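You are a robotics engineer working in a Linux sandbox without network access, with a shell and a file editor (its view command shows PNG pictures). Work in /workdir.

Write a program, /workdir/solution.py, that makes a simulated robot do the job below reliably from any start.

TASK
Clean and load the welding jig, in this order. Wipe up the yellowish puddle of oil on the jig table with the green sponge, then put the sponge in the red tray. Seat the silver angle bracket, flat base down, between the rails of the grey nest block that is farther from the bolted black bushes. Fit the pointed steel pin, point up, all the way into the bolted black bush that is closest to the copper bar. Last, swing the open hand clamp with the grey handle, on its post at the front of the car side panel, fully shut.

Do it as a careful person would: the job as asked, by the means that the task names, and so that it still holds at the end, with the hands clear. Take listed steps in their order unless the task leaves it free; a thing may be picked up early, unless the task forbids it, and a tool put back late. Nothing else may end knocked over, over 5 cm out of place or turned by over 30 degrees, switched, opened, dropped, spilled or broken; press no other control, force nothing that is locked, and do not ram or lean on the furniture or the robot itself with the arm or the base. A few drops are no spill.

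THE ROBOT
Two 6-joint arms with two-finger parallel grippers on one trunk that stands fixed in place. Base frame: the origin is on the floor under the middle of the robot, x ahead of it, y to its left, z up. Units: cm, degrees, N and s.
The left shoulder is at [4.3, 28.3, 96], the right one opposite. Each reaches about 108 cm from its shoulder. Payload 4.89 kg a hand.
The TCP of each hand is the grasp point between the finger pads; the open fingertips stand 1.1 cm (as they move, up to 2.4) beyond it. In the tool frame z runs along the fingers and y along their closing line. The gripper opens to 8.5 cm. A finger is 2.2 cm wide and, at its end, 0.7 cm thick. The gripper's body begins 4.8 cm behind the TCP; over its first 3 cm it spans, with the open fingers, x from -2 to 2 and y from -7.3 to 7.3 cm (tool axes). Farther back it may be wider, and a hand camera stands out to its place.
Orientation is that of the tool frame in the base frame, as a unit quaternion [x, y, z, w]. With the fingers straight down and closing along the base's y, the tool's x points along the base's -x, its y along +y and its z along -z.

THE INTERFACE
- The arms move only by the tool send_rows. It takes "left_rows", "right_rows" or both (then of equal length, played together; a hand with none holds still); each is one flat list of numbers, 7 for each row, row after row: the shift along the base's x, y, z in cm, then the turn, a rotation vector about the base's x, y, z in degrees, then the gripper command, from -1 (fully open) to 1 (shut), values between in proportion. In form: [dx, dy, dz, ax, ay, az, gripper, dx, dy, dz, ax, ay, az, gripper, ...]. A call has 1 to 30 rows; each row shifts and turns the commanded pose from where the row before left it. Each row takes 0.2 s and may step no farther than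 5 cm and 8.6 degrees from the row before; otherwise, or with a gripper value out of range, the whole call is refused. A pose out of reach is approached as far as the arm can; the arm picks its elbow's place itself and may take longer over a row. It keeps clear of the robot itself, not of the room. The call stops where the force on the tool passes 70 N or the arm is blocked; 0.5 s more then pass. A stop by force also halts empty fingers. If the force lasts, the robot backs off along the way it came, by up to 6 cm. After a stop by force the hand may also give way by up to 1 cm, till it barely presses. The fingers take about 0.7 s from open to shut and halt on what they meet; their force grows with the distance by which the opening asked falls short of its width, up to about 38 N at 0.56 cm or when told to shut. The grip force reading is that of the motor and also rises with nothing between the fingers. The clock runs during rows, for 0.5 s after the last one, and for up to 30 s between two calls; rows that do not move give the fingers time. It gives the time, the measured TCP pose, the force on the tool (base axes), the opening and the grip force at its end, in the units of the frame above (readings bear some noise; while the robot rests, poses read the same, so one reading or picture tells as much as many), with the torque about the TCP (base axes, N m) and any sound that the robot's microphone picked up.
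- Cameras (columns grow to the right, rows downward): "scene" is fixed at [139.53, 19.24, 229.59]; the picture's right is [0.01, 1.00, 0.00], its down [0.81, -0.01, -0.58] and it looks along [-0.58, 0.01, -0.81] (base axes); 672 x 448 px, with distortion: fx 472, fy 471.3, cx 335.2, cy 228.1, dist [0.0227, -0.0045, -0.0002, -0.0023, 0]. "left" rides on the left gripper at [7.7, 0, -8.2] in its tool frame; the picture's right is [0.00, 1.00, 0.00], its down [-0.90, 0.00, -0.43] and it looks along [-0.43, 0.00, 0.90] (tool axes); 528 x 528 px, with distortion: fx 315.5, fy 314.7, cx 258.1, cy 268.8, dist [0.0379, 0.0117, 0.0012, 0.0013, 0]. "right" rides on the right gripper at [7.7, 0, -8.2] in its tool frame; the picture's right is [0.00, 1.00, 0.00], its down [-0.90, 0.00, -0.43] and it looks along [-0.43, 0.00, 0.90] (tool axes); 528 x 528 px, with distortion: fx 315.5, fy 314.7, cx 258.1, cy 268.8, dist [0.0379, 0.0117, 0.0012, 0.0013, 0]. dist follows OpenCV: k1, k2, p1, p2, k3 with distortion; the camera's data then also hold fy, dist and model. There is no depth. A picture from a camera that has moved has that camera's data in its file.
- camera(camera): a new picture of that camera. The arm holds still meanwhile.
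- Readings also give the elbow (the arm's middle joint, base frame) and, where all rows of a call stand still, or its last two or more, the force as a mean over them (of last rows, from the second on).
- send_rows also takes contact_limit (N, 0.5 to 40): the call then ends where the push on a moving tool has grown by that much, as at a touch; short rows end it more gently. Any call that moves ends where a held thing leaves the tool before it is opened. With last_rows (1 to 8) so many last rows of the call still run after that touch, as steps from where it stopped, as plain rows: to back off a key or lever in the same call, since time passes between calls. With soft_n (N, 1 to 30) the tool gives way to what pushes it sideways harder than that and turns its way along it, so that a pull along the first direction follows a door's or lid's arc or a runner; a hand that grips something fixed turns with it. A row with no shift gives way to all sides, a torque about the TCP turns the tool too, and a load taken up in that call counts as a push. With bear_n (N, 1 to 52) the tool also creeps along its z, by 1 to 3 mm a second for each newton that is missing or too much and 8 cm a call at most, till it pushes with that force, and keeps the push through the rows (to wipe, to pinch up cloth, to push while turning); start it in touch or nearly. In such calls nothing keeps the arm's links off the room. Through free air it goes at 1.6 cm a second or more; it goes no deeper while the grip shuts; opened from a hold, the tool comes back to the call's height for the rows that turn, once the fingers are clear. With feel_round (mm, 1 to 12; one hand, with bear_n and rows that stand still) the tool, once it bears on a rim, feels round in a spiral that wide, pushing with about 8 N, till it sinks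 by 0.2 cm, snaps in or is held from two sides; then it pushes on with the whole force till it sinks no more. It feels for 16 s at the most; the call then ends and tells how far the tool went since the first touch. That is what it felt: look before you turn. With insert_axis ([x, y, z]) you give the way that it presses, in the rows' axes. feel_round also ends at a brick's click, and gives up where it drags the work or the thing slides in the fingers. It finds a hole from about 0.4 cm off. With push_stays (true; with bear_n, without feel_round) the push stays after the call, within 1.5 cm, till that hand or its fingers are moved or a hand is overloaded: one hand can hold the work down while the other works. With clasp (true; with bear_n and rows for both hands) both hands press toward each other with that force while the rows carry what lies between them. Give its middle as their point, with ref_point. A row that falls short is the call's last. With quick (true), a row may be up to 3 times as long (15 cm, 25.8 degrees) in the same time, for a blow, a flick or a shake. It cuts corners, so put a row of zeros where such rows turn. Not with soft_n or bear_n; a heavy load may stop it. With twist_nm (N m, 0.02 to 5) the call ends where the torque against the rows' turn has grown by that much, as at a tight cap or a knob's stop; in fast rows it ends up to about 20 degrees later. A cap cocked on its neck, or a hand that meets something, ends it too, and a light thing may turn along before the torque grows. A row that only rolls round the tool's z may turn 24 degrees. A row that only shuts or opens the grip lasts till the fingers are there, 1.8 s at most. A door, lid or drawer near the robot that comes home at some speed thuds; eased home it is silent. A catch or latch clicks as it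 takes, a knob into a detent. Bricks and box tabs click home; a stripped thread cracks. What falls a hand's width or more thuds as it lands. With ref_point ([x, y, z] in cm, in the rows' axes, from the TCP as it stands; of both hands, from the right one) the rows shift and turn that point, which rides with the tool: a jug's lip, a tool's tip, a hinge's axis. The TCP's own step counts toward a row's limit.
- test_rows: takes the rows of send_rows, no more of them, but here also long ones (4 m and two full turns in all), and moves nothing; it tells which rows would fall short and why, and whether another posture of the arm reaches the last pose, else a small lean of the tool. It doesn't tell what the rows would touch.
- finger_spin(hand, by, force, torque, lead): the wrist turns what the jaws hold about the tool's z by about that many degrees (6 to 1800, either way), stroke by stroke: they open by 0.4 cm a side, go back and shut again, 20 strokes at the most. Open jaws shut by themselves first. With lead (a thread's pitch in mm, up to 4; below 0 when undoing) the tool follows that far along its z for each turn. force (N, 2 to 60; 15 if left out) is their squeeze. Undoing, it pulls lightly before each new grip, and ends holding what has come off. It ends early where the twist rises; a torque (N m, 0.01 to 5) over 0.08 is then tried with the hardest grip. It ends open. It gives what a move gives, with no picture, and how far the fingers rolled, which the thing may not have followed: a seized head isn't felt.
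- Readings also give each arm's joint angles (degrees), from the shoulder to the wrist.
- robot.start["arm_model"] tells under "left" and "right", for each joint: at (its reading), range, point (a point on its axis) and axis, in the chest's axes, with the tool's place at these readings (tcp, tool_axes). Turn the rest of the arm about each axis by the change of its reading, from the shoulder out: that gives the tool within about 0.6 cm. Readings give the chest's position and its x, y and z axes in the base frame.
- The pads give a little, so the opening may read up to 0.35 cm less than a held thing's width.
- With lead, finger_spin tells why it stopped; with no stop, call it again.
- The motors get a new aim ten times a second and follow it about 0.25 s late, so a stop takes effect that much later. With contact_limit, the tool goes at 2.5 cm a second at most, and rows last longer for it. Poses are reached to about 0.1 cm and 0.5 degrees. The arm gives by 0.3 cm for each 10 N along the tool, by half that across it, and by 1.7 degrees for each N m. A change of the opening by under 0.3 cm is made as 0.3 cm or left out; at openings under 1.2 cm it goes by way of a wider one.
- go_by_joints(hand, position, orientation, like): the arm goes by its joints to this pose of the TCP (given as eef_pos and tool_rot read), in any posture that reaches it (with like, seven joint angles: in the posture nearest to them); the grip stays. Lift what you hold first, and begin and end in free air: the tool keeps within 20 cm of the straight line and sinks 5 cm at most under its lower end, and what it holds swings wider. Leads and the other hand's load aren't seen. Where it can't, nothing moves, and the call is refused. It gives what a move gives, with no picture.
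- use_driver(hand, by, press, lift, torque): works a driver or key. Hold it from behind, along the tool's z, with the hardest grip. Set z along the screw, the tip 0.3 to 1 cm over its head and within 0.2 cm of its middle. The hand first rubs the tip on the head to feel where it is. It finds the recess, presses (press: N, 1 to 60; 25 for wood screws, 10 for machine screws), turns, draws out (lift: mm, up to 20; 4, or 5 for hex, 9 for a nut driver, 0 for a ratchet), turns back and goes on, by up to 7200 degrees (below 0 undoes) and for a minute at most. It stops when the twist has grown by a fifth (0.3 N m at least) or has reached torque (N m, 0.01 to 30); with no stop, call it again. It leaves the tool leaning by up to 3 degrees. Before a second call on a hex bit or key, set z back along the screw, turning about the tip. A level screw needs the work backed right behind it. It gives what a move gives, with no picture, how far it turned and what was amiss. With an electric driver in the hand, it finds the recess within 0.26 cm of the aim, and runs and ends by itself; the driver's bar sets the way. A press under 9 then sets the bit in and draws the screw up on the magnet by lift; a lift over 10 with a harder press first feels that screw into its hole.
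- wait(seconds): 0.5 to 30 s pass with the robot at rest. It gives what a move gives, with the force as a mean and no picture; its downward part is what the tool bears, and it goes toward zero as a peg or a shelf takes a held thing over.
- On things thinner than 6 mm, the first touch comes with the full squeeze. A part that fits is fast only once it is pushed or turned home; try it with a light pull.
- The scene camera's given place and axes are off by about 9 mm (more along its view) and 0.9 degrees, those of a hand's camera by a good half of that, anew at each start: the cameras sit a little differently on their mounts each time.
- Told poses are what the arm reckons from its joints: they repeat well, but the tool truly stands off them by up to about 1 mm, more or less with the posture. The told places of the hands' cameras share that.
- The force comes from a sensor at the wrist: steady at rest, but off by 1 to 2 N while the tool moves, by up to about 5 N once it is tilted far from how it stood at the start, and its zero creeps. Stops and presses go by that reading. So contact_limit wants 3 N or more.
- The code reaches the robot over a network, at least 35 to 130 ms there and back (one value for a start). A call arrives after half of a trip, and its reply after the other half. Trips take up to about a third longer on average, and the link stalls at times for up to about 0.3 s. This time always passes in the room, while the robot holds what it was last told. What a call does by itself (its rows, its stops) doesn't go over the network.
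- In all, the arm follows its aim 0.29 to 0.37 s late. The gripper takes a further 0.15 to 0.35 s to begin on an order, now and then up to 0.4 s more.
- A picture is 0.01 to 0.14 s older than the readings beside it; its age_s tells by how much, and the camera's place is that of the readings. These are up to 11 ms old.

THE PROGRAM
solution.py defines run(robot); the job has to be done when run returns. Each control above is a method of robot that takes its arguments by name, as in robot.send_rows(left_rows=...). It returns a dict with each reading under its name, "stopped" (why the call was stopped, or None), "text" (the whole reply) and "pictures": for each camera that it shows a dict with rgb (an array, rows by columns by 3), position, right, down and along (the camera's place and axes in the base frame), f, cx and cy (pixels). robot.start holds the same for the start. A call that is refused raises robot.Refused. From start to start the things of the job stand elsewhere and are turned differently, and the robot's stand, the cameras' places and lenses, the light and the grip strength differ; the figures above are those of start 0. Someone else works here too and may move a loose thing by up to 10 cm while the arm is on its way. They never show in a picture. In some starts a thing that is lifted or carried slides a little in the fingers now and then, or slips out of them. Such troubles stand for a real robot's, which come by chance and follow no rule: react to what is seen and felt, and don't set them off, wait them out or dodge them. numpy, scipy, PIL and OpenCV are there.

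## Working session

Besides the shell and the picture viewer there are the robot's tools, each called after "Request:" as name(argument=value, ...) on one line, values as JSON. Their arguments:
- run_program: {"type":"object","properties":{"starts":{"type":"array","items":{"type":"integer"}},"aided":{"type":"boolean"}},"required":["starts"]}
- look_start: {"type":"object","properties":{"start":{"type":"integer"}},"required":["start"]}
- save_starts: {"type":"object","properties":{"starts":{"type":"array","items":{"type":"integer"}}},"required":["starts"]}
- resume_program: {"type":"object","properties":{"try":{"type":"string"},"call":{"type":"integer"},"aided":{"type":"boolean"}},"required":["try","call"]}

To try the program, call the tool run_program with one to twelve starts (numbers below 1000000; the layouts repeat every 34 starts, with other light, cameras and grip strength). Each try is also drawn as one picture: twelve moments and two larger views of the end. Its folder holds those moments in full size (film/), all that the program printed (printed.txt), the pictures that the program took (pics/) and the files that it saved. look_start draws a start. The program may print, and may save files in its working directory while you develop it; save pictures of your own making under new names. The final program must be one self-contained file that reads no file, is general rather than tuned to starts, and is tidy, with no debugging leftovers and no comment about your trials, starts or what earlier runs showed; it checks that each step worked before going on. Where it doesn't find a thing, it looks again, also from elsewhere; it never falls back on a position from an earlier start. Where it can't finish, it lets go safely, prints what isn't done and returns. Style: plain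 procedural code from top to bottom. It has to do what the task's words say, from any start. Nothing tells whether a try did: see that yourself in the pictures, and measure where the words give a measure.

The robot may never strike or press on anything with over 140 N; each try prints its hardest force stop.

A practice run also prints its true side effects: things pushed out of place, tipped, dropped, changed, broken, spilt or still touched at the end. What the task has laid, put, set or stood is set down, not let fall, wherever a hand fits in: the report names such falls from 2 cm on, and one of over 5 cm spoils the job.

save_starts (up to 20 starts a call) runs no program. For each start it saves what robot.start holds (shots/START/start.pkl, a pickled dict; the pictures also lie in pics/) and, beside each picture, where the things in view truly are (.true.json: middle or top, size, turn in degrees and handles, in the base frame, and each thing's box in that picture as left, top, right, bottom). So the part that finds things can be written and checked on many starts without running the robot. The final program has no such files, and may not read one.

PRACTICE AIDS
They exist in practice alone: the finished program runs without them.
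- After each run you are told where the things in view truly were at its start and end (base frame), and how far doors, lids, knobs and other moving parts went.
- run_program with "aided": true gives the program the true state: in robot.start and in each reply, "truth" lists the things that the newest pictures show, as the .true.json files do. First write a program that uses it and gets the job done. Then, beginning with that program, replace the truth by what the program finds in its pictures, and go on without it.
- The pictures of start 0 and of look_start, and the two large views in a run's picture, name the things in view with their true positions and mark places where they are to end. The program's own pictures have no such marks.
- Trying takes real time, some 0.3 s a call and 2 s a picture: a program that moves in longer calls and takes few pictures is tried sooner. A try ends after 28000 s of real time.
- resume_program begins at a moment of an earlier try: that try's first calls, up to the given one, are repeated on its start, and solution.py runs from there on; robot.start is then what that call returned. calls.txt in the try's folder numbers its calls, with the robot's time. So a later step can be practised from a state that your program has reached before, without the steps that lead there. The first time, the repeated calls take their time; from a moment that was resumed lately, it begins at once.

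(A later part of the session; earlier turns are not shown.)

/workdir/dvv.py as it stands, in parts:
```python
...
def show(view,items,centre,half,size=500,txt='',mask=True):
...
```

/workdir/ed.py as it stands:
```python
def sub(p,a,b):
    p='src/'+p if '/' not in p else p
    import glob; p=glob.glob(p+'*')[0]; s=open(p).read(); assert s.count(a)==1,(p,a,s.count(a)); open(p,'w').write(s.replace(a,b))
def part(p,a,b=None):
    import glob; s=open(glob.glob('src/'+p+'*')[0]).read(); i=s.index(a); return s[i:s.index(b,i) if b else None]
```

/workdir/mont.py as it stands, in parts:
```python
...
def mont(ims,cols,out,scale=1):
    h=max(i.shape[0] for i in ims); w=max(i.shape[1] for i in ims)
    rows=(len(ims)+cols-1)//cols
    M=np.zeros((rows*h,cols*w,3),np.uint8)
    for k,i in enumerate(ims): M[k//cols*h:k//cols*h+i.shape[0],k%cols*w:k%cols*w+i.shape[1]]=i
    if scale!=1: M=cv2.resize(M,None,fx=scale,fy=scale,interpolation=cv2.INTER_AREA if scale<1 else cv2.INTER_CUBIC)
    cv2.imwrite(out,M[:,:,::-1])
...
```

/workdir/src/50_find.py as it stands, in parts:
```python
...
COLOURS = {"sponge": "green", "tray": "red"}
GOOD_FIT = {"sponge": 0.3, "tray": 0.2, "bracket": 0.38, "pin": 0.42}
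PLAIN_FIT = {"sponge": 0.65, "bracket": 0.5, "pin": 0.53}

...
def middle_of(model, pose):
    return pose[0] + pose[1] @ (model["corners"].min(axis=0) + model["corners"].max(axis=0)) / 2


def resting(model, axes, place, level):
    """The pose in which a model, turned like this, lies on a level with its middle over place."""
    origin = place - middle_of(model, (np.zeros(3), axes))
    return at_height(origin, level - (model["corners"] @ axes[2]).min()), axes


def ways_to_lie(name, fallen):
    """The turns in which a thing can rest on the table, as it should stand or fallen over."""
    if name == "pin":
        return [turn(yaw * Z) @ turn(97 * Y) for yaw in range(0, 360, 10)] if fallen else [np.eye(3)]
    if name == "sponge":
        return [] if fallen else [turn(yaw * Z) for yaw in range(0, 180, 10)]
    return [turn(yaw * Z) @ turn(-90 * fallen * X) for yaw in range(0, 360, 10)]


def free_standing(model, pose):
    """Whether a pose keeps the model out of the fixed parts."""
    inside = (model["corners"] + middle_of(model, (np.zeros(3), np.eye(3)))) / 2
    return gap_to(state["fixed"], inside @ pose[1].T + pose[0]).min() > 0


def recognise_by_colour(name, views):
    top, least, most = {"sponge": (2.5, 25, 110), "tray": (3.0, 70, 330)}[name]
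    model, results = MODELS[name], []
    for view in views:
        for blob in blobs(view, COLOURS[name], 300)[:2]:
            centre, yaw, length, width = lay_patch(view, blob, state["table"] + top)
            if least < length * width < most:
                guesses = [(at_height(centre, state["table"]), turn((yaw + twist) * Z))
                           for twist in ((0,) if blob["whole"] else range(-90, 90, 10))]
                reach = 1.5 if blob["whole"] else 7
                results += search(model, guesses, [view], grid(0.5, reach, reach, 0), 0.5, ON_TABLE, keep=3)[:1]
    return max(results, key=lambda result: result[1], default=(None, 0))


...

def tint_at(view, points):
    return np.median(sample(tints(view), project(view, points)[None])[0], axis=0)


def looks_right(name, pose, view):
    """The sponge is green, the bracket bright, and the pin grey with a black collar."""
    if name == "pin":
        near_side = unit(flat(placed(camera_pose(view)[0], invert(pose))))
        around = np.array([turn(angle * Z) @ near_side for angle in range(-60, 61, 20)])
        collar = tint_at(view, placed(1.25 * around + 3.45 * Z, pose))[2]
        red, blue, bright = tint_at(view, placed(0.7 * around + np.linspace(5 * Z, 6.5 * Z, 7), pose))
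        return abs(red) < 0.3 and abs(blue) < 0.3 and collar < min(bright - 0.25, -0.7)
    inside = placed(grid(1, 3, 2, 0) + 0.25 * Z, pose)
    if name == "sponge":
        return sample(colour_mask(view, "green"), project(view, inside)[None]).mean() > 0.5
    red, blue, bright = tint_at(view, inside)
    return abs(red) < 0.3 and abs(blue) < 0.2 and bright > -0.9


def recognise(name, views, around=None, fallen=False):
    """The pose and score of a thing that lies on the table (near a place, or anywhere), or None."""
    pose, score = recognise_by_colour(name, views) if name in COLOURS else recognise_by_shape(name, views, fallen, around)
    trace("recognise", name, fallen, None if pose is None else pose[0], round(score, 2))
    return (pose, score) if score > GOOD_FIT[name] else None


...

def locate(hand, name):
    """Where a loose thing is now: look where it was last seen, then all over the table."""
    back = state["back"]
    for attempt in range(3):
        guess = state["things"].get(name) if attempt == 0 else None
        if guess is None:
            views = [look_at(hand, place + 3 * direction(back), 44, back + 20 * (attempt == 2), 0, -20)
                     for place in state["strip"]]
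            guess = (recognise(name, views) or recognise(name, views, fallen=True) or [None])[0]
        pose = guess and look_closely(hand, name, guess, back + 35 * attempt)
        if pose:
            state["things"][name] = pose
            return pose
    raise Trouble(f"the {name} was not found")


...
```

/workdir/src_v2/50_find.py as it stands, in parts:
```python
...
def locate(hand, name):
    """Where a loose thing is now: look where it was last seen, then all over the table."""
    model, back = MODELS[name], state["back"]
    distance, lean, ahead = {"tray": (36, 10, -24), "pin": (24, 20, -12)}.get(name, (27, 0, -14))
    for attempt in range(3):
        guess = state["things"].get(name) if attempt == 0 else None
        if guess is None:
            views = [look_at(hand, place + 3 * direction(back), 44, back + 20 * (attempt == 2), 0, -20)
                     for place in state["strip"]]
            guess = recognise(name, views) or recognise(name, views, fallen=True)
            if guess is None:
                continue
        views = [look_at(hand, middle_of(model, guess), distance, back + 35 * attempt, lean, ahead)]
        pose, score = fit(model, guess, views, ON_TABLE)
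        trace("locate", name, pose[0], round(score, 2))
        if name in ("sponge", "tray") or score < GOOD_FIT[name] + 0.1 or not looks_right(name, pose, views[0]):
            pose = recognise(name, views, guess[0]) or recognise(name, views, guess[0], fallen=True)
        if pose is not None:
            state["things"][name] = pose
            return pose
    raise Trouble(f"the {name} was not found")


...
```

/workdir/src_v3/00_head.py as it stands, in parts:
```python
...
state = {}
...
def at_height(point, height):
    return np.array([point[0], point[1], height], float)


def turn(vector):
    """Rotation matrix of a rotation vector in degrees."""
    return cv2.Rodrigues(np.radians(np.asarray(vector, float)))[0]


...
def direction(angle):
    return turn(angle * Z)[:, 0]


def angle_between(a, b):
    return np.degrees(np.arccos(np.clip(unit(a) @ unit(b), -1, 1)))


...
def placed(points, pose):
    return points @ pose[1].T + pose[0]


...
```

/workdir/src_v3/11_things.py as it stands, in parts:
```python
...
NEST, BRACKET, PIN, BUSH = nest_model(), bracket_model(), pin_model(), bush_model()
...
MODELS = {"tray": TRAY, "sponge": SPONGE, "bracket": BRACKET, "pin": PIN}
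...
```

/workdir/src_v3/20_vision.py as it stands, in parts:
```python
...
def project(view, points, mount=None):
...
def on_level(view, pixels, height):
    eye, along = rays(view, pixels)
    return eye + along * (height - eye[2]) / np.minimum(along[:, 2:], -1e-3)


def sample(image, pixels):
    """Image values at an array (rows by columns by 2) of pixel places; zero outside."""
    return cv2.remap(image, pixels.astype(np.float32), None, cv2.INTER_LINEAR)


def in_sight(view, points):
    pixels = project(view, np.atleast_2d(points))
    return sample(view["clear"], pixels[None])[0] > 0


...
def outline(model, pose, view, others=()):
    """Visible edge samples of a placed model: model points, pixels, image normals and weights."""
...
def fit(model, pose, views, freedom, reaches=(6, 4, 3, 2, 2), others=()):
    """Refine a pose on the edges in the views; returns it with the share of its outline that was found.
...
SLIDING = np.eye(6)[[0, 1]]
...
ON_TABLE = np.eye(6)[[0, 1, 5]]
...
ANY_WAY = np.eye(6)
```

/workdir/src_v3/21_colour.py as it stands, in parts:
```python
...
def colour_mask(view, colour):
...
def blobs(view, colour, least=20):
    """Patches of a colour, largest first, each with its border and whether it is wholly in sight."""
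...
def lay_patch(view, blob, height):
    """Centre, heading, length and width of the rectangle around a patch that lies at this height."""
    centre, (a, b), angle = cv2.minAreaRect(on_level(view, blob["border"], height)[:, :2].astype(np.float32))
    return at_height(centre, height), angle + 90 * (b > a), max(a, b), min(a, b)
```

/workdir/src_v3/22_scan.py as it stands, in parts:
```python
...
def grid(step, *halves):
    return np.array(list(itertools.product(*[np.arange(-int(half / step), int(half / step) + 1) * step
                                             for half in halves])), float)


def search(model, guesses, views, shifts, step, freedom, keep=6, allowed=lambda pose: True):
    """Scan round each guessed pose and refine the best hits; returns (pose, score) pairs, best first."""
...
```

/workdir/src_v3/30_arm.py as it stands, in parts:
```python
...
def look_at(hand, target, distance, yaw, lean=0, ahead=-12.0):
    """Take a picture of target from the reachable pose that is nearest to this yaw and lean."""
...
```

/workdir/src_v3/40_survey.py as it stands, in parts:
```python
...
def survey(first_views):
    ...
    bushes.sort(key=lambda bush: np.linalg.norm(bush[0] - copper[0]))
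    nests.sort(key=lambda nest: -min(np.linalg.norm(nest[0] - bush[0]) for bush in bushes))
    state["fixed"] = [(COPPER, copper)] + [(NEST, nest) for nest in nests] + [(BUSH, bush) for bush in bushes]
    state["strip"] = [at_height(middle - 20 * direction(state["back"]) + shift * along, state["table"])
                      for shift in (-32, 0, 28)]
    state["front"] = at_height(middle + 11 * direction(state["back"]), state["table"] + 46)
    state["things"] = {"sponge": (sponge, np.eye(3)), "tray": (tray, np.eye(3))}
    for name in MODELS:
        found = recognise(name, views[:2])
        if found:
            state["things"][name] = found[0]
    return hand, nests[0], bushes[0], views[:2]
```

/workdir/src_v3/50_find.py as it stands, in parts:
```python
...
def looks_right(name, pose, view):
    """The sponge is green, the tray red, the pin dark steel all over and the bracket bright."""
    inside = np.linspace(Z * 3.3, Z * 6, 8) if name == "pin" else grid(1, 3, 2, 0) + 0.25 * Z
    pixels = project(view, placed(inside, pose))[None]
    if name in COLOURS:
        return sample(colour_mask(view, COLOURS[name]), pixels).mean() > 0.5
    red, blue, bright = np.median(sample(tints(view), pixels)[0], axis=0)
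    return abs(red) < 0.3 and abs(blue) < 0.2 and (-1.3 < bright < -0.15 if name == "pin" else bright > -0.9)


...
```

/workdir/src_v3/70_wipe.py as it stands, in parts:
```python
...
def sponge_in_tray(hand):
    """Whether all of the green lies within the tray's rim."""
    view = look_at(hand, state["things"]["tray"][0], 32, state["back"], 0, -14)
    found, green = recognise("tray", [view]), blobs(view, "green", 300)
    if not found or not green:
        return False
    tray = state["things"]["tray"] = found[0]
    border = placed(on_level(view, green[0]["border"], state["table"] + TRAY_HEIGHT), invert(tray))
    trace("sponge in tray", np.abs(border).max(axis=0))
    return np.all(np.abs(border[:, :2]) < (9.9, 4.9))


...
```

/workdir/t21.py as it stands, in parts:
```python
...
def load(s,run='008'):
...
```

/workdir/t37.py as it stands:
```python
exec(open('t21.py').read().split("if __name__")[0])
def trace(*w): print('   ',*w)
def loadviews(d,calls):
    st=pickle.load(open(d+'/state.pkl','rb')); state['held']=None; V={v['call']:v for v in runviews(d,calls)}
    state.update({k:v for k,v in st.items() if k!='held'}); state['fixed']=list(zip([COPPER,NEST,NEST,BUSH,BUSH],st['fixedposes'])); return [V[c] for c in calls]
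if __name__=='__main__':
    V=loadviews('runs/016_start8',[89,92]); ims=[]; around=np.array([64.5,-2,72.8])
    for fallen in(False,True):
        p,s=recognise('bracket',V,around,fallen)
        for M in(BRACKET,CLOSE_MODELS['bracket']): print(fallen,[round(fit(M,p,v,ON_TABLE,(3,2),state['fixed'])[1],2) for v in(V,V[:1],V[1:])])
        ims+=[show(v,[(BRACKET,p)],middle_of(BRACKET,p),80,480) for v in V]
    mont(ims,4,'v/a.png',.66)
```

```bash
cd /workdir && cat > e2.py <<'E'
from ed import *
sub('50','''GOOD_FIT = {"sponge": 0.3, "tray": 0.2, "bracket": 0.38, "pin": 0.42}
PLAIN_FIT = {"sponge": 0.65, "bracket": 0.5, "pin": 0.53}''','''GOOD_FIT = {"sponge": 0.3, "tray": 0.2, "bracket": 0.38, "pin": 0.3}
PLAIN_FIT = {"sponge": 0.5, "bracket": 0.5, "pin": 0.45}''')
sub('50','''        return abs(red) < 0.3 and abs(blue) < 0.3 and collar < min(bright - 0.25, -0.7)''',
'''        return abs(red) < 0.3 and abs(blue) < 0.3 and -1.2 < bright < -0.1 and collar < min(bright - 0.3, -0.9)''')
sub('50',part('50','def recognise_by_colour','def tint_at'),'''def judge(name, pose, views):
    """The share of a placed thing's outline that shows in the views, and by how many pixels that beats chance."""
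    views = [view for view in views if in_sight(view, middle_of(MODELS[name], pose))[0]]
    if not any(looks_right(name, pose, view) for view in views):
        return 0.0, -np.inf
    scores = np.array([fit(MODELS[name], pose, [view], SLIDING, (2, 2), state["fixed"])[1] for view in views])
    lengths = [outline(MODELS[name], pose, view, state["fixed"])[3].sum() for view in views]
    return np.average(scores, weights=np.add(lengths, 1)), (scores - 0.25) @ lengths


def poses_by_colour(name, views):
    top, least, most = {"sponge": (2.5, 25, 110), "tray": (3.0, 70, 330)}[name]
    found = []
    for view in views:
        for blob in blobs(view, COLOURS[name], 300)[:2]:
            centre, yaw, length, width = lay_patch(view, blob, state["table"] + top)
            if least < length * width < most:
                guesses = [(at_height(centre, state["table"]), turn((yaw + twist) * Z))
                           for twist in ((0,) if blob["whole"] else range(-90, 90, 10))]
                reach = 1.5 if blob["whole"] else 7
                found += search(MODELS[name], guesses, [view], grid(0.5, reach, reach, 0), 0.5, ON_TABLE, keep=3)[:1]
    return [pose for pose, _ in sorted(found, key=lambda result: -result[1])[:1]]


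def poses_by_shape(name, views, fallen, around):
    model, found = MODELS[name], []
    tiles = grid(10, 10, 10, 0) + around if around is not None else \\
        grid(10, 60, 20, 0) @ turn((state["back"] - 90) * Z).T + state["strip"][1] + 3 * direction(state["back"])
    guesses = [[] for _ in views]
    for tile in tiles:
        probes = grid(4, 4, 4, 0) + at_height(tile, state["table"] + 2)
        merits = [in_sight(view, probes).sum() - np.linalg.norm(tile - view["told"][0]) / 30 for view in views]
        if max(merits) > 0:
            guesses[np.argmax(merits)] += [resting(model, axes, tile, state["table"]) for axes in ways_to_lie(name, fallen)]
    for view, poses in zip(views, guesses):
        found += search(model, poses, [view], grid(0.4, 6, 6, 0), 0.4, ON_TABLE, 8,
                        lambda pose: free_standing(model, pose) and in_sight(view, middle_of(model, pose))[0])[:4]
    return [fit(model, pose, views, ON_TABLE, (3, 2), state["fixed"])[0] for pose, _ in found]


def poses_askew(name, views, around):
    """Poses of a thing that has come to rest on or against something else."""
    model = MODELS[name]
    tilts = [np.eye(3)] + [turn(angle * direction(toward)) for angle in (14, 30) for toward in range(0, 360, 45)]
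    guesses = [resting(model, tilt @ axes, around, state["table"] + 2) for fallen in (False, True)
               for axes in ways_to_lie(name, fallen)[::2] for tilt in tilts]

    def allowed(pose):
        return free_standing(model, pose) and placed(model["corners"], pose)[:, 2].min() > state["table"] - 0.6

    found = search(model, guesses, views, grid(0.5, 6, 6, 2), 0.5, ANY_WAY, 25, allowed)
    return [fit(model, pose, views, ANY_WAY, others=state["fixed"])[0] for pose, _ in found[:6]]


''')
sub('50',part('50','def recognise(name','def locate'),'''def recognise(name, views, around=None):
    """The pose of a thing that lies anywhere on the table, or in any way near a place; None if it is not seen."""
    candidates = []
    for way, liking in (("as it should", 1.0), ("fallen", 0.8), ("askew", 0.7)):
        if name in COLOURS and way == "as it should":
            poses = poses_by_colour(name, views)
        elif name not in COLOURS and way != "askew":
            poses = poses_by_shape(name, views, way == "fallen", around)
        elif way == "askew" and around is not None and all(score < PLAIN_FIT[name] for _, score, _ in candidates):
            poses = poses_askew(name, views, around)
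        else:
            continue
        for pose in poses:
            score, evidence = judge(name, pose, views)
            if score > GOOD_FIT[name]:
                candidates.append((liking * evidence, score, pose))
    trace("recognise", name, [(round(e), round(s, 2), middle_of(MODELS[name], p), round(angle_between(p[1][:, 2], Z))) for e, s, p in sorted(candidates, key=lambda c: -c[0])[:3]])
    return max(candidates, key=lambda candidate: candidate[0], default=(0, 0, None))[2]


def look_closely(hand, name, guess, yaw):
    """The pose of a thing that is expected near guess, or None; where it is not plain, from two sides."""
    model, middle = MODELS[name], middle_of(MODELS[name], guess)
    distance, lean, ahead = {"tray": (36, 10, -24), "pin": (24, 20, -12)}.get(name, (27, 0, -14))
    views = [look_at(hand, middle, distance, yaw, lean, ahead)]
    if name == "tray":
        return recognise(name, views)
    pose = fit(model, guess, views, ON_TABLE)[0]
    trace("locate", name, pose[0], judge(name, pose, views))
    if guess[1][2, 2] > 0.999 and judge(name, pose, views)[0] > PLAIN_FIT[name]:
        return pose
    views.append(look_at(hand, middle, 30, yaw - 60, 20))
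    return recognise(name, views, middle)


''')
sub('50','''            guess = (recognise(name, views) or recognise(name, views, fallen=True) or [None])[0]''','''            guess = recognise(name, views)''')
sub('50','''    if name == "sponge":
        return sample(colour_mask(view, "green"), project(view, inside)[None]).mean() > 0.5''','''    if name in COLOURS:
        return name == "tray" or sample(colour_mask(view, "green"), project(view, inside)[None]).mean() > 0.5''')
E
python3 e2.py
cat > t43.py <<'E'
exec(open('t37.py').read().split("if __name__=='__main__':\n    V=load")[0])
cases=pickle.load(open('v/cases.pkl','rb'))
for c in cases:
    if len(c['calls'])<2: continue
    V=loadviews(c['d'],c['calls']); t=c['truth']; ctr=np.array(t['centre']); name=c['name']
    around=on_level(V[1],np.array([264,269-315*np.tan(np.radians(12))]),state['table']+2)[0]
    t0=time.time(); p=recognise(name,V,around)
    print(c['d'],name,c['calls'],t['tilt'],'off',round(np.linalg.norm(around-ctr),1),'->',p and ((middle_of(MODELS[name],p)-ctr).round(2),round(angle_between(p[1][:,2],Z))),round(time.time()-t0,1),'s')
E
python3 t43.py | sed 's/array//g; s/np.float64//g; s/dtype=float32//g; s/  */ /g'
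```

```text
 recognise pin [(191, (0.68), ([ 97.18, -16.18, 77.96]), 2), (191, (0.69), ([ 97.18, -16.18, 77.96]), 2), (190, (0.68), ([ 97.18, -16.18, 77.96]), 2)]
runs/016_start15 pin [138, 141] 0 off 5.2 -> (([-0.02, 0.12, -0.04]), 2) 16.6 s
 recognise bracket [(727, (0.6), ([62.32, 17.38, 72.7 ]), 0), (579, (0.53), ([62.26, 17.27, 72.7 ]), 0), (485, (0.49), ([62.21, 17.65, 72.7 ]), 0)]
runs/016_start17 bracket [137, 140] 0 off 6.9 -> (([ 0.02, -0.12, -0.1 ]), 0) 7.3 s
 recognise bracket [(444, (0.55), ([61.46, 20.07, 74.86]), 43)]
runs/016_start17 bracket [158, 161] 44 off 2.7 -> (([-0.04, -0.03, -0.24]), 43) 29.6 s
 recognise pin [(114, (0.47), ([ 88.7 , -11.82, 72.12]), 97), (69, (0.38), ([ 88.52, -12.11, 72.12]), 97), (34, (0.32), ([ 88.77, -11.43, 72.12]), 97)]
runs/016_start17 pin [204, 207] 98 off 3.1 -> (([ 0. , -0.12, -0.08]), 97) 4.2 s
 recognise pin [(147, (0.52), ([ 88.72, -11.79, 72.12]), 97), (144, (0.52), ([ 88.73, -11.79, 72.12]), 97), (27, (0.3), ([ 87.78, -11.46, 72.12]), 97)]
runs/016_start17 pin [221, 224] 98 off 0.9 -> (([ 0.02, -0.09, -0.08]), 97) 3.7 s
 recognise pin [(153, (0.56), ([ 82.76, -11.32, 72.12]), 97), (152, (0.56), ([ 82.76, -11.31, 72.12]), 97), (26, (0.3), ([ 81.79, -10.91, 72.12]), 97)]
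runs/016_start17 pin [252, 255] 98 off 2.1 -> (([ 0.06, -0.02, -0.08]), 97) 4.1 s
 recognise pin [(147, (0.58), ([ 82.6 , -12.98, 72.01]), 98), (147, (0.58), ([ 82.61, -12.97, 71.99]), 97), (146, (0.58), ([ 82.6 , -12.98, 72. ]), 98)]
runs/016_start17 pin [274, 277] 98 off 3.2 -> (([ 0.1 , 0.02, -0.19]), 98) 15.0 s
 recognise bracket [(889, (0.68), ([ 53.44, -50.21, 72.75]), 0), (883, (0.68), ([ 53.44, -50.21, 72.75]), 0), (880, (0.67), ([ 53.42, -50.21, 72.75]), 0)]
runs/016_start30 bracket [104, 107] 0 off 7.6 -> (([ 0.04, 0.09, -0.05]), 0) 8.1 s
 recognise bracket [(836, (0.67), ([ 56.37, -46.39, 72.75]), 0), (831, (0.66), ([ 56.35, -46.38, 72.75]), 0), (528, (0.52), ([ 56.41, -46.22, 72.75]), 0)]
runs/016_start30 bracket [127, 130] 0 off 2.4 -> (([-0.03, 0.01, -0.05]), 0) 7.5 s
 recognise pin [(136, (0.58), ([ 60.27, -85.49, 72.17]), 97), (136, (0.58), ([ 60.27, -85.49, 72.17]), 97), (136, (0.57), ([ 60.27, -85.49, 72.17]), 97)]
runs/016_start30 pin [183, 186] 98 off 5.2 -> (([ 0.07, 0.01, -0.03]), 97) 4.5 s
 recognise pin [(174, (0.6), ([ 60.3 , -84.85, 72.17]), 97), (174, (0.6), ([ 60.3 , -84.85, 72.17]), 97), (63, (0.38), ([ 59.3 , -84.51, 72.17]), 97)]
runs/016_start30 pin [207, 210] 98 off 1.1 -> (([ 0. , 0.05, -0.03]), 97) 4.3 s
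 recognise bracket [(734, (0.6), ([73.92, 3.23, 72.67]), 0), (713, (0.59), ([73.98, 3.27, 72.67]), 0)]
runs/016_start32 bracket [150, 153] 0 off 2.8 -> (([-0.08, -0.17, -0.13]), 0) 7.3 s
 recognise bracket [(732, (0.59), ([69.51, 0.63, 72.67]), 0), (722, (0.58), ([69.42, 0.7 , 72.67]), 0)]
runs/016_start32 bracket [161, 164] 0 off 4.9 -> (([-0.09, -0.17, -0.13]), 0) 7.6 s
 recognise pin [(69, (0.39), ([ 99.26, -12.84, 72.09]), 97), (64, (0.38), ([ 99.04, -12.54, 72.09]), 97), (57, (0.39), ([ 98.87, -12.62, 72.4 ]), 94)]
runs/016_start32 pin [263, 266] 98 off 2.0 -> (([ 0.06, -0.14, -0.11]), 97) 15.5 s
 recognise pin []
runs/016_start32 pin [287, 290] 98 off 49.7 -> None 17.0 s
 recognise pin [(66, (0.39), ([ 99.04, -12.53, 72.09]), 97), (65, (0.39), ([ 99.24, -12.85, 72.09]), 97), (60, (0.39), ([ 98.89, -12.62, 72.39]), 94)]
runs/016_start32 pin [295, 298] 98 off 2.1 -> (([-0.16, 0.17, -0.11]), 97) 16.3 s
 recognise bracket [(604, (0.58), ([69.86, 4.59, 72.85]), 0), (604, (0.58), ([69.82, 4.55, 72.85]), 0), (603, (0.58), ([69.82, 4.55, 72.85]), 0)]
runs/016_start8 bracket [89, 92] 0 off 7.8 -> (([0.06, 0.09, 0.05]), 0) 7.4 s
```

```bash
cd /workdir && sed -n '/\[263\]/,$p' runs/016_start32/out.txt | cut -c1-150; python3 - <<'E'
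import pickle
log=pickle.load(open('runs/016_start32/log.pkl','rb'))
print([i for i,(n,k,r) in enumerate(log) if n=='camera'])
E
```

```text
[263] locate pin [ 99.57 -14.45  70.87] 0.09
[266] recognise pin False [101.47 -19.13  70.87] 0.07
[266] recognise pin True [ 96.78 -14.17  72.58] 0.31
[266] askew pin (array([ 98.88, -12.62,  72.4 ]), array([-0.92, -0.38, -0.07])) 0.41
[275] recognise pin False [132.39 -24.69  70.87] 0.22
[275] recognise pin True [102.64 -11.08  72.58] 0.42
[284] recognise pin False [49.89 -7.8  70.87] 0.22
[284] recognise pin True [47.88 -5.96 72.58] 0.44
[287] locate pin [48.12 -5.56 72.58] 0.12
[290] recognise pin False [ 40.39 -16.41  70.87] 0.09
[290] recognise pin True [ 46.49 -10.83  72.58] 0.22
[290] askew pin (array([ 47.09, -10.1 ,  75.1 ]), array([ 0.74, -0.65, -0.16])) 0.27
[295] locate pin [ 99.58 -14.42  70.87] 0.09
[298] recognise pin False [101.77 -19.2   70.87] 0.07
[298] recognise pin True [102.73 -11.02  72.58] 0.38
[298] askew pin (array([ 98.89, -12.62,  72.4 ]), array([-0.92, -0.38, -0.07])) 0.41
[307] recognise pin False [70.01 -1.   70.87] 0.23
[307] recognise pin True [102.68 -11.05  72.58] 0.41
[316] recognise pin False [101.55   0.94  70.87] 0.17
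[316] recognise pin True [102.6  -11.05  72.58] 0.41
[3, 6, 9, 12, 15, 18, 21, 24, 27, 31, 34, 45, 49, 53, 56, 60, 63, 76, 79, 83, 86, 101, 104, 107, 110, 114, 117, 122, 129, 132, 136, 139, 142, 150, 153, 157, 161, 164, 168, 171, 173, 183, 187, 190, 192, 195, 201, 211, 221, 228, 237, 240, 243, 247, 250, 253, 263, 266, 269, 272, 275, 278, 281, 284, 287, 290, 295, 298, 301, 304, 307, 310, 313, 316]
```

```bash
cd /workdir && cat > t44.py <<'E'
exec(open('t37.py').read().split("if __name__=='__main__':\n    V=load")[0])
for calls in ([269,272,275],[278,281,284],[301,304,307],[310,313,316]):
    V=loadviews('runs/016_start32',calls)
    for name in('pin','bracket'):
        t0=time.time(); p=recognise(name,V); print(calls,name,p and middle_of(MODELS[name],p),round(time.time()-t0,1))
for d in ('runs/016_start32','runs/016_start8','runs/016_start30','runs/011_start16','runs/011_start21','runs/009_start24','runs/009_start29'):
    log=pickle.load(open(d+'/log.pkl','rb')); calls=[i for i,(n,k,r) in enumerate(log) if n=='camera'][:2]
    V=loadviews(d,calls)
    for name in MODELS:
        t0=time.time(); p=recognise(name,V); t=[t['centre'] for v in V for n,t in v['truth'].items() if name in n and 'centre' in t]
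        print(d,name,p and t and middle_of(MODELS[name],p)-t[0],round(time.time()-t0,1))
E
python3 t44.py | sed 's/array//g; s/np.float64//g; s/dtype=float32//g; s/  */ /g' | cut -c1-170
```

```text
 recognise pin [(46, (0.41), ([ 99.07, -12.73, 72.09]), 97), (46, (0.41), ([ 99.07, -12.73, 72.09]), 97), (44, (0.41), ([ 98.94, -12.57, 72.09]), 97)]
[269, 272, 275] pin [ 99.07 -12.73 72.09] 10.2
 recognise bracket [(331, (0.41), ([70.03, 0.5 , 72.67]), 0), (331, (0.41), ([70.03, 0.5 , 72.67]), 0)]
[269, 272, 275] bracket [70.03 0.5 72.67] 20.4
 recognise pin [(62, (0.45), ([ 99.06, -12.71, 72.09]), 97), (61, (0.45), ([ 99.06, -12.71, 72.09]), 97), (18, (0.31), ([100. , -12.12, 72.09]), 97)]
[278, 281, 284] pin [ 99.06 -12.71 72.09] 11.1
 recognise bracket [(245, (0.41), ([70.06, 0.5 , 72.67]), 0), (245, (0.41), ([70.06, 0.51, 72.67]), 0)]
[278, 281, 284] bracket [70.06 0.5 72.67] 22.2
 recognise pin [(42, (0.4), ([ 99.09, -12.69, 72.09]), 97), (42, (0.4), ([ 99.09, -12.69, 72.09]), 97), (40, (0.39), ([ 98.97, -12.53, 72.09]), 97)]
[301, 304, 307] pin [ 99.09 -12.69 72.09] 10.7
 recognise bracket [(335, (0.41), ([70.07, 0.54, 72.67]), 0), (316, (0.41), ([69.71, 0.9 , 72.67]), 0)]
[301, 304, 307] bracket [70.07 0.54 72.67] 20.6
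 recognise pin [(56, (0.44), ([ 99.04, -12.72, 72.09]), 97), (56, (0.44), ([ 99.04, -12.73, 72.09]), 97), (43, (0.4), ([ 98.9 , -12.54, 72.09]), 97)]
[310, 313, 316] pin [ 99.04 -12.72 72.09] 11.8
 recognise bracket [(248, (0.41), ([70.06, 0.49, 72.67]), 0), (247, (0.41), ([70.06, 0.49, 72.67]), 0), (64, (0.38), ([133.01, -25.2 , 72.67]), 0)]
[310, 313, 316] bracket [70.06 0.49 72.67] 23.3
 recognise tray [(863, (0.69), ([39.62, 29.69, 72.37]), 0)]
runs/016_start32 tray [ 0.02 -0.01 -0.13] 0.5
 recognise sponge [(242, (0.68), ([64.31, -9.07, 72.57]), 0)]
runs/016_start32 sponge [-0.09 0.13 -0.03] 0.4
 recognise bracket [(300, (0.47), ([74.68, 1.33, 72.67]), 0), (298, (0.47), ([74.68, 1.33, 72.67]), 0), (292, (0.47), ([74.7 , 1.37, 72.67]), 0)]
runs/016_start32 bracket [-0.32 -0.07 -0.13] 18.7
 recognise pin [(76, (0.5), ([83.41, -9.93, 74.89]), 0), (75, (0.5), ([83.41, -9.93, 74.89]), 0)]
runs/016_start32 pin [ 0.01 -0.03 -0.11] 8.6
 recognise tray [(704, (0.7), ([28.95, 26.21, 72.55]), 0)]
runs/016_start8 tray [-0.05 0.01 0.05] 0.5
 recognise sponge [(269, (0.74), ([ 53.7 , -12.65, 72.75]), 0)]
runs/016_start8 sponge [0. 0.05 0.15] 0.5
 recognise bracket [(387, (0.53), ([64.37, -1.97, 72.85]), 0), (347, (0.5), ([64.16, -2.12, 72.85]), 0), (344, (0.5), ([64.15, -2.12, 72.85]), 0)]
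runs/016_start8 bracket [0.07 0.13 0.05] 14.5
 recognise pin [(42, (0.51), ([ 72.89, -13.4 , 75.06]), 0), (42, (0.51), ([ 72.89, -13.4 , 75.06]), 0)]
runs/016_start8 pin [ 0.09 -0. 0.06] 6.8
 recognise tray [(991, (0.74), ([ 44.11, -12.63, 72.45]), 0)]
runs/016_start30 tray [ 0.11 -0.63 -0.05] 0.4
 recognise sponge [(307, (0.81), ([ 34.08, -56.91, 72.65]), 0)]
runs/016_start30 sponge [0.08 0.09 0.05] 0.3
 recognise bracket [(403, (0.56), ([ 48.89, -56.9 , 72.75]), 0), (401, (0.56), ([ 48.89, -56.9 , 72.75]), 0)]
runs/016_start30 bracket [-0.11 0.1 -0.05] 14.7
 recognise pin [(104, (0.58), ([ 47.03, -71.04, 74.96]), 0), (104, (0.58), ([ 47.03, -71.04, 74.96]), 0), (104, (0.58), ([ 47.03, -71.04, 74.96]), 0)]
runs/016_start30 pin [ 0.03 -0.04 -0.04] 6.4
 recognise tray [(920, (0.68), ([29.52, 32.81, 72.45]), 0)]
runs/011_start16 tray [ 0.52 -0.39 -0.05] 0.4
 recognise sponge [(286, (0.77), ([53.76, -5.58, 72.65]), 0)]
runs/011_start16 sponge [0.06 0.12 0.05] 0.3
 recognise bracket [(355, (0.52), ([64.22, 4.87, 72.75]), 0), (354, (0.52), ([64.22, 4.87, 72.75]), 0), (353, (0.52), ([64.22, 4.87, 72.75]), 0)]
runs/011_start16 bracket [-0.08 -0.03 -0.05] 14.6
 recognise pin [(81, (0.53), ([72.93, -6.42, 74.96]), 0), (81, (0.53), ([72.93, -6.42, 74.96]), 0)]
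runs/011_start16 pin [ 0.13 -0.02 -0.04] 7.3
 recognise tray [(1119, (0.8), ([32.5, 29.6, 72.6]), 0)]
runs/011_start21 tray [-0. -0.1 0.1] 0.5
 recognise sponge [(290, (0.76), ([57.2 , -9.25, 72.8 ]), 0)]
runs/011_start21 sponge [-0.1 -0.05 0.2 ] 0.5
 recognise bracket [(437, (0.55), ([67.71, 1.29, 72.9 ]), 0), (434, (0.55), ([67.71, 1.29, 72.9 ]), 0), (432, (0.55), ([67.72, 1.27, 72.9 ]), 0)]
runs/011_start21 bracket [-0.19 -0.11 0.1 ] 13.5
 recognise pin [(53, (0.58), ([ 76.36, -10. , 75.12]), 0), (53, (0.57), ([ 76.36, -10. , 75.12]), 0)]
runs/011_start21 pin [-0.04 -0.1 0.12] 6.7
 recognise tray [(628, (0.63), ([33.03, 36.4 , 72.52]), 0)]
runs/009_start24 tray [ 0.53 -0.4 0.02] 0.4
 recognise sponge [(282, (0.75), ([57.23, -1.94, 72.72]), 0)]
runs/009_start24 sponge [-0.07 0.16 0.12] 0.4
 recognise bracket [(379, (0.53), ([67.69, 8.52, 72.82]), 0), (376, (0.53), ([67.69, 8.52, 72.82]), 0), (376, (0.53), ([67.69, 8.52, 72.82]), 0)]
runs/009_start24 bracket [-0.21 0.02 0.02] 14.9
 recognise pin [(81, (0.53), ([76.35, -2.74, 75.03]), 0), (81, (0.53), ([76.35, -2.74, 75.03]), 0)]
runs/009_start24 pin [-0.05 0.06 0.03] 6.9
 recognise tray [(1074, (0.81), ([36.01, 33.35, 72.4 ]), 0)]
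runs/009_start29 tray [-0.09 0.15 -0.1 ] 0.5
 recognise sponge [(305, (0.79), ([60.79, -5.55, 72.6 ]), 0)]
runs/009_start29 sponge [-0.01 0.15 -0. ] 0.3
 recognise bracket [(408, (0.56), ([71.3 , 4.96, 72.7 ]), 0), (407, (0.56), ([71.3 , 4.96, 72.7 ]), 0), (405, (0.55), ([71.3 , 4.96, 72.7 ]), 0)]
runs/009_start29 bracket [-0.1 0.06 -0.1 ] 15.6
 recognise pin [(88, (0.55), ([79.97, -6.36, 74.91]), 0), (88, (0.55), ([79.97, -6.36, 74.91]), 0)]
runs/009_start29 pin [ 0.07 0.04 -0.09] 6.6
```

```bash
cd /workdir && cat > t45.py <<'E'
exec(open('t37.py').read().split("if __name__=='__main__':\n    V=load")[0])
V=loadviews('runs/016_start32',[269,272,275]); p=recognise('bracket',V)
print([(v['call'],[t['centre'] for n,t in v['truth'].items() if 'bracket' in n and 'centre' in t]) for v in V])
mont([show(v,[(BRACKET,p)],middle_of(BRACKET,p),150,450) for v in V],3,'v/a.png',1)
E
python3 t45.py | cut -c1-200; sed -n '/\[16[4-9]\]/,/\[24[0-9]\]/p' runs/016_start32/out.txt | cut -c1-150 | head -50
```

```text
    recognise bracket [(331, np.float64(0.41), array([70.03,  0.5 , 72.67]), 0), (331, np.float64(0.41), array([70.03,  0.5 , 72.67]), 0)]
[(269, [[67.8, 24.1, 75.8]]), (272, [[67.8, 24.1, 75.8]]), (275, [[67.8, 24.1, 75.8]])]
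[164] recognise bracket False [69.51  0.64 70.87] 0.59
[164] recognise bracket True [69.57  1.08 72.55] 0.36
[165] way bracket True lean 15.0 15.0 yaw 45.66 44.87 8.0 36.97
[168] still bracket [-0.02  0.09  0.  ] 0.6
[171] still bracket [-0.04 -0.03  0.  ] 0.64
[173] gripped [-0.03  0.01  0.  ] 0.62
[175] FAULT drop bracket [68.57 12.39 76.32]
[183] locate bracket [68.52 12.1  70.87] 0.59
[184] way bracket True lean 15.0 15.0 yaw 45.56 44.87 8.0 36.92
[187] still bracket [-0.07 -0.08  0.  ] 0.61
[190] still bracket [-0.06 -0.02  0.  ] 0.59
[192] gripped [-0.02  0.03  0.  ] 0.59
[195]    truth held [-0.17 -0.05 -0.07] yaw -45.0 tilt 0 est yaw -44.9 tilt 0.3
[195] in hand bracket 0.48 0.51 [-0.12  0.    0.11] [ 0.   -1.94 -0.  ]
[195] nest 0.52 [ 0.   -0.03  0.  ] [0.   0.   0.36]
[198] lined up 2 [-0.01  0.01  0.  ] 0.11
[199] bracket down [0. 0. 0.] 1.21
[201]    truth held [-0.23 -0.07 -0.08] yaw -45.0 tilt 0 est yaw -44.9 tilt 0.3
[201] in hand bracket 0.39 0.44 [ 0.06 -0.   -0.1 ] [-0.    0.22 -0.  ]
[201] nest 0.55 [-0.01  0.    0.  ] [0.   0.   0.42]
[208] lined up 6 [-0.04  0.02  0.  ] 0.19
[209] bracket down [0. 0. 0.] 1.21
[211]    truth held [-0.25 -0.07 -0.07] yaw -45.0 tilt 0 est yaw -44.9 tilt 0.2
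[211] in hand bracket 0.44 0.45 [ 0.03  0.   -0.06] [-0.   -0.28 -0.  ]
[211] nest 0.58 [-0.02 -0.01  0.  ] [0.   0.   0.29]
[218] lined up 6 [ 0.01 -0.04  0.  ] -0.24
[219] bracket down [0.06 0.06 0.  ] 1.22
[221]    truth held [-0.21 -0.03 -0.11] yaw -44.0 tilt 0 est yaw -43.9 tilt 0.3
[221] in hand bracket 0.54 0.57 [-0.08  0.    0.1 ] [-0.   -1.03 -0.  ]
[221] nest 0.5 [0.01 0.   0.  ] [0.   0.   0.37]
[225] lined up 3 [0.   0.04 0.  ] -0.07
[226] bracket down [-0.06  0.06  0.  ] 1.2
[228]    truth held [-0.22 -0.05 -0.14] yaw -46.0 tilt 0 est yaw -45.4 tilt 0.2
[228] in hand bracket 0.5 0.51 [-0.01 -0.   -0.02] [-0.   -1.41 -0.  ]
[228] nest 0.59 [-0.01  0.02  0.  ] [0.   0.   0.24]
[230] lined up 1 [ 0.02 -0.02  0.  ] 0.03
[231] bracket down [-0.06 -0.06  0.  ] 0.01
[240] seated 0.66 [-0.   -0.06 -0.14] 1.77
```

View /workdir/v/a.png

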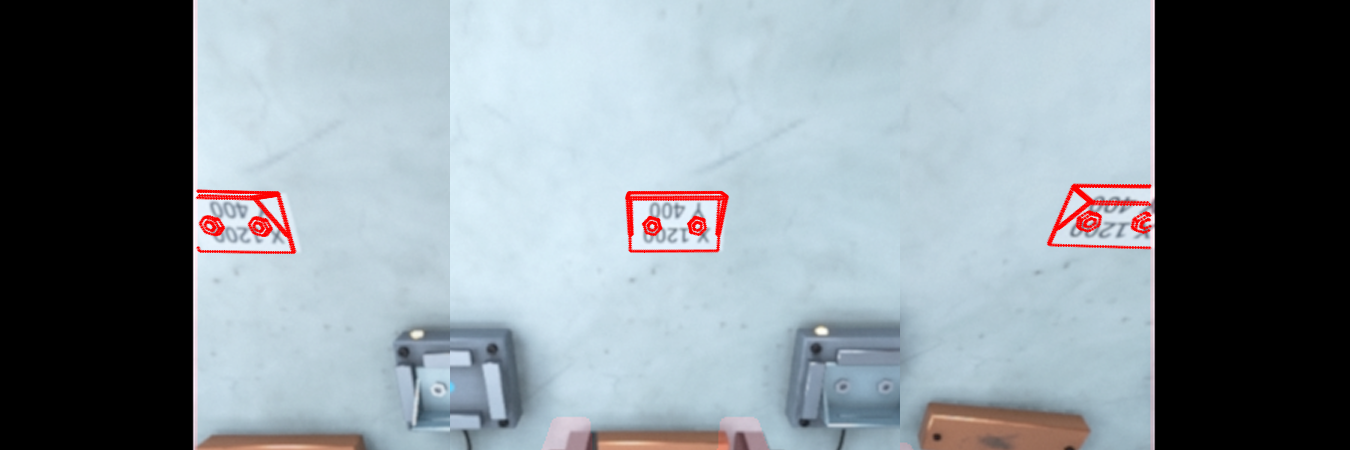

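```bash
cd /workdir && cat > e3.py <<'E'
from ed import *
sub('50','''    return np.average(scores, weights=np.add(lengths, 1)), (scores - 0.25) @ lengths
''','''    return np.average(scores, weights=np.add(lengths, 1)), (scores - 0.25) @ lengths / len(views)
''')
sub('50',part('50','def recognise(name','def look_closely'),'''def recognise(name, views, around=None):
    """The pose of a thing that lies anywhere on the table, or in any way near a place; None if it is not seen."""
    ways = [(1.0, poses_by_colour)] if name in COLOURS else [(1.0, poses_standing), (0.8, poses_fallen)]
    best, most, plain = None, 0.0, False
    for liking, find in ways + [(0.7, poses_askew)] * (around is not None):
        if plain and (around is None or find is poses_askew):
            break
        for pose in find(name, views, around):
            score, evidence = judge(name, pose, views)
            if score > GOOD_FIT[name] and liking * evidence > most:
                best, most, plain = pose, liking * evidence, score > PLAIN_FIT[name]
                trace("recognise", name, find.__name__, round(most), score, middle_of(MODELS[name], pose), round(angle_between(pose[1][:, 2], Z)))
    return best


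''')
sub('50','def poses_by_colour(name, views):','def poses_by_colour(name, views, around):')
sub('50','def poses_by_shape(name, views, fallen, around):','def poses_standing(name, views, around, fallen=False):')
sub('50','def poses_askew(','''def poses_fallen(name, views, around):
    return poses_standing(name, views, around, fallen=True)


def poses_askew(''')
sub('50','PLAIN_FIT = {"sponge": 0.5, ','PLAIN_FIT = {"sponge": 0.5, "tray": 0.5, ')
sub('40','''        found = recognise(name, views[:2])
        if found:
            state["things"][name] = found[0]''','''        found = recognise(name, views[:2])
        if found:
            state["things"][name] = found''')
sub('70','''    found, green = recognise("tray", [view]), blobs(view, "green", 300)
    if not found or not green:
        return False
    tray = state["things"]["tray"] = found[0]''','''    tray, green = recognise("tray", [view]), blobs(view, "green", 300)
    if not tray or not green:
        return False
    state["things"]["tray"] = tray''')
E
python3 e3.py
cat > t46.py <<'E'
exec(open('t37.py').read().split("if __name__=='__main__':\n    V=load")[0])
def trace(*w): pass
cases=pickle.load(open('v/cases.pkl','rb')); ims=[]
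for c in cases[::2]:
    if c['name']!='pin' or c['truth']['tilt']>5 or len(c['calls'])>1: continue
    V=loadviews(c['d'],c['calls']); fp=state['fixed'][1][1]; Vv=direction(state['back']); U=np.cross(Vv,Z)
    around=at_height(fp[0]+18*U-15*Vv,72)
    P=poses_standing('bracket',V,around)+poses_fallen('bracket',V,around); r=[(judge('bracket',p,V),p) for p in P]; (s,e),p=max(r,key=lambda x:x[0][0])
    m=middle_of(BRACKET,p)-fp[0]
    print(c['d'],round(s,2),round(e) if e>-1e9 else e,'U',round(m@U),'V',round(m@Vv)); ims.append(show(V[0],[(BRACKET,p)],middle_of(BRACKET,p),130,300))
mont(ims[:8],4,'v/a.png',1)
E
python3 t46.py
```

```text
runs/008_start0 0.23 -14 U 21 V 4
runs/008_start1 0.3 22 U 20 V 2
runs/008_start15 0.26 7 U 25 V 2
runs/008_start28 0.32 36 U 23 V 2
runs/009_start2 0.24 -4 U 24 V 1
runs/009_start24 0.25 7 U 20 V -13
runs/009_start28 0.19 -21 U 29 V 2
runs/014_start28 0.2 -20 U 34 V -7
runs/015_start5 0.25 1 U 24 V 2
runs/016_start15 0.2 -58 U 38 V -11
```

```bash
cd /workdir && python3 t22.py pin_fallen 12 | cut -c1-150
```

```text
pin_fallen {'direct': 63, 'spare': 9, 'fail': 12} max t 41.9
   0 pin_fallen U50 V-5 head 127 gap 1.1 fail   NONE t14.2
   0 pin_fallen U51 V-2 head -116 gap 0.2 fail   NONE t14.7
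   0 pin_fallen U44 V-7 head 102 gap 0.9 fail   NONE t13.6
   0 pin_fallen U52 V0 head -157 gap 0.1 fail   NONE t17.9
   0 pin_fallen U50 V-6 head -20 gap 2.3 spare  th1.8 lean 0->0 yaw 25->45 ease 20 n22 hmax 5.4 t16.6
   1 pin_fallen U52 V1 head 132 gap 0.9 fail   NONE t2.0
   24 pin_fallen U40 V-10 head -11 gap 1.0 spare  th1.8 lean 0->0 yaw 34->45 ease 34 n17 hmax 5.2 t17.5
   24 pin_fallen U42 V-7 head -70 gap 0.1 fail   NONE t9.9
   24 pin_fallen U47 V-9 head 11 gap 0.4 spare  th1.8 lean 0->0 yaw -124->-89 ease 17 n21 hmax 5.3 t13.2
   28 pin_fallen U50 V-8 head 7 gap 2.6 spare  th1.8 lean 0->0 yaw -172->-135 ease 18 n30 hmax 5.3 t18.7
   29 pin_fallen U52 V-4 head -143 gap 0.9 fail   NONE t2.0
   29 pin_fallen U34 V-9 head 27 gap 1.1 spare  th1.8 lean 24->24 yaw -108->-90 ease 51 n15 hmax 5.3 t14.7
   29 pin_fallen U36 V-9 head -38 gap 0.9 spare  th1.8 lean 24->25 yaw 6->0 ease 36 n16 hmax 5.3 t14.1
   29 pin_fallen U37 V-12 head -59 gap 4.2 spare  th1.8 lean 9->9 yaw 166->-180 ease 22 n23 hmax 1.2 t20.1
   29 pin_fallen U44 V-8 head 52 gap 0.1 fail   NONE t14.4
   29 pin_fallen U53 V-6 head -178 gap 0.5 fail   NONE t1.8
   29 pin_fallen U49 V-9 head -24 gap 2.7 spare  th1.8 lean 24->24 yaw 20->0 ease 36 n21 hmax 5.2 t16.7
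   32 pin_fallen U33 V-19 head -40 gap 10.2 spare  th1.8 lean 0->0 yaw 5->0 ease 55 n11 hmax 1.2 t40.3
   32 pin_fallen U50 V-6 head -186 gap 2.5 fail   NONE t41.9
   32 pin_fallen U48 V-3 head 19 gap 0.9 fail   NONE t26.5
   32 pin_fallen U49 V-4 head -15 gap 1.5 fail   NONE t26.3
```

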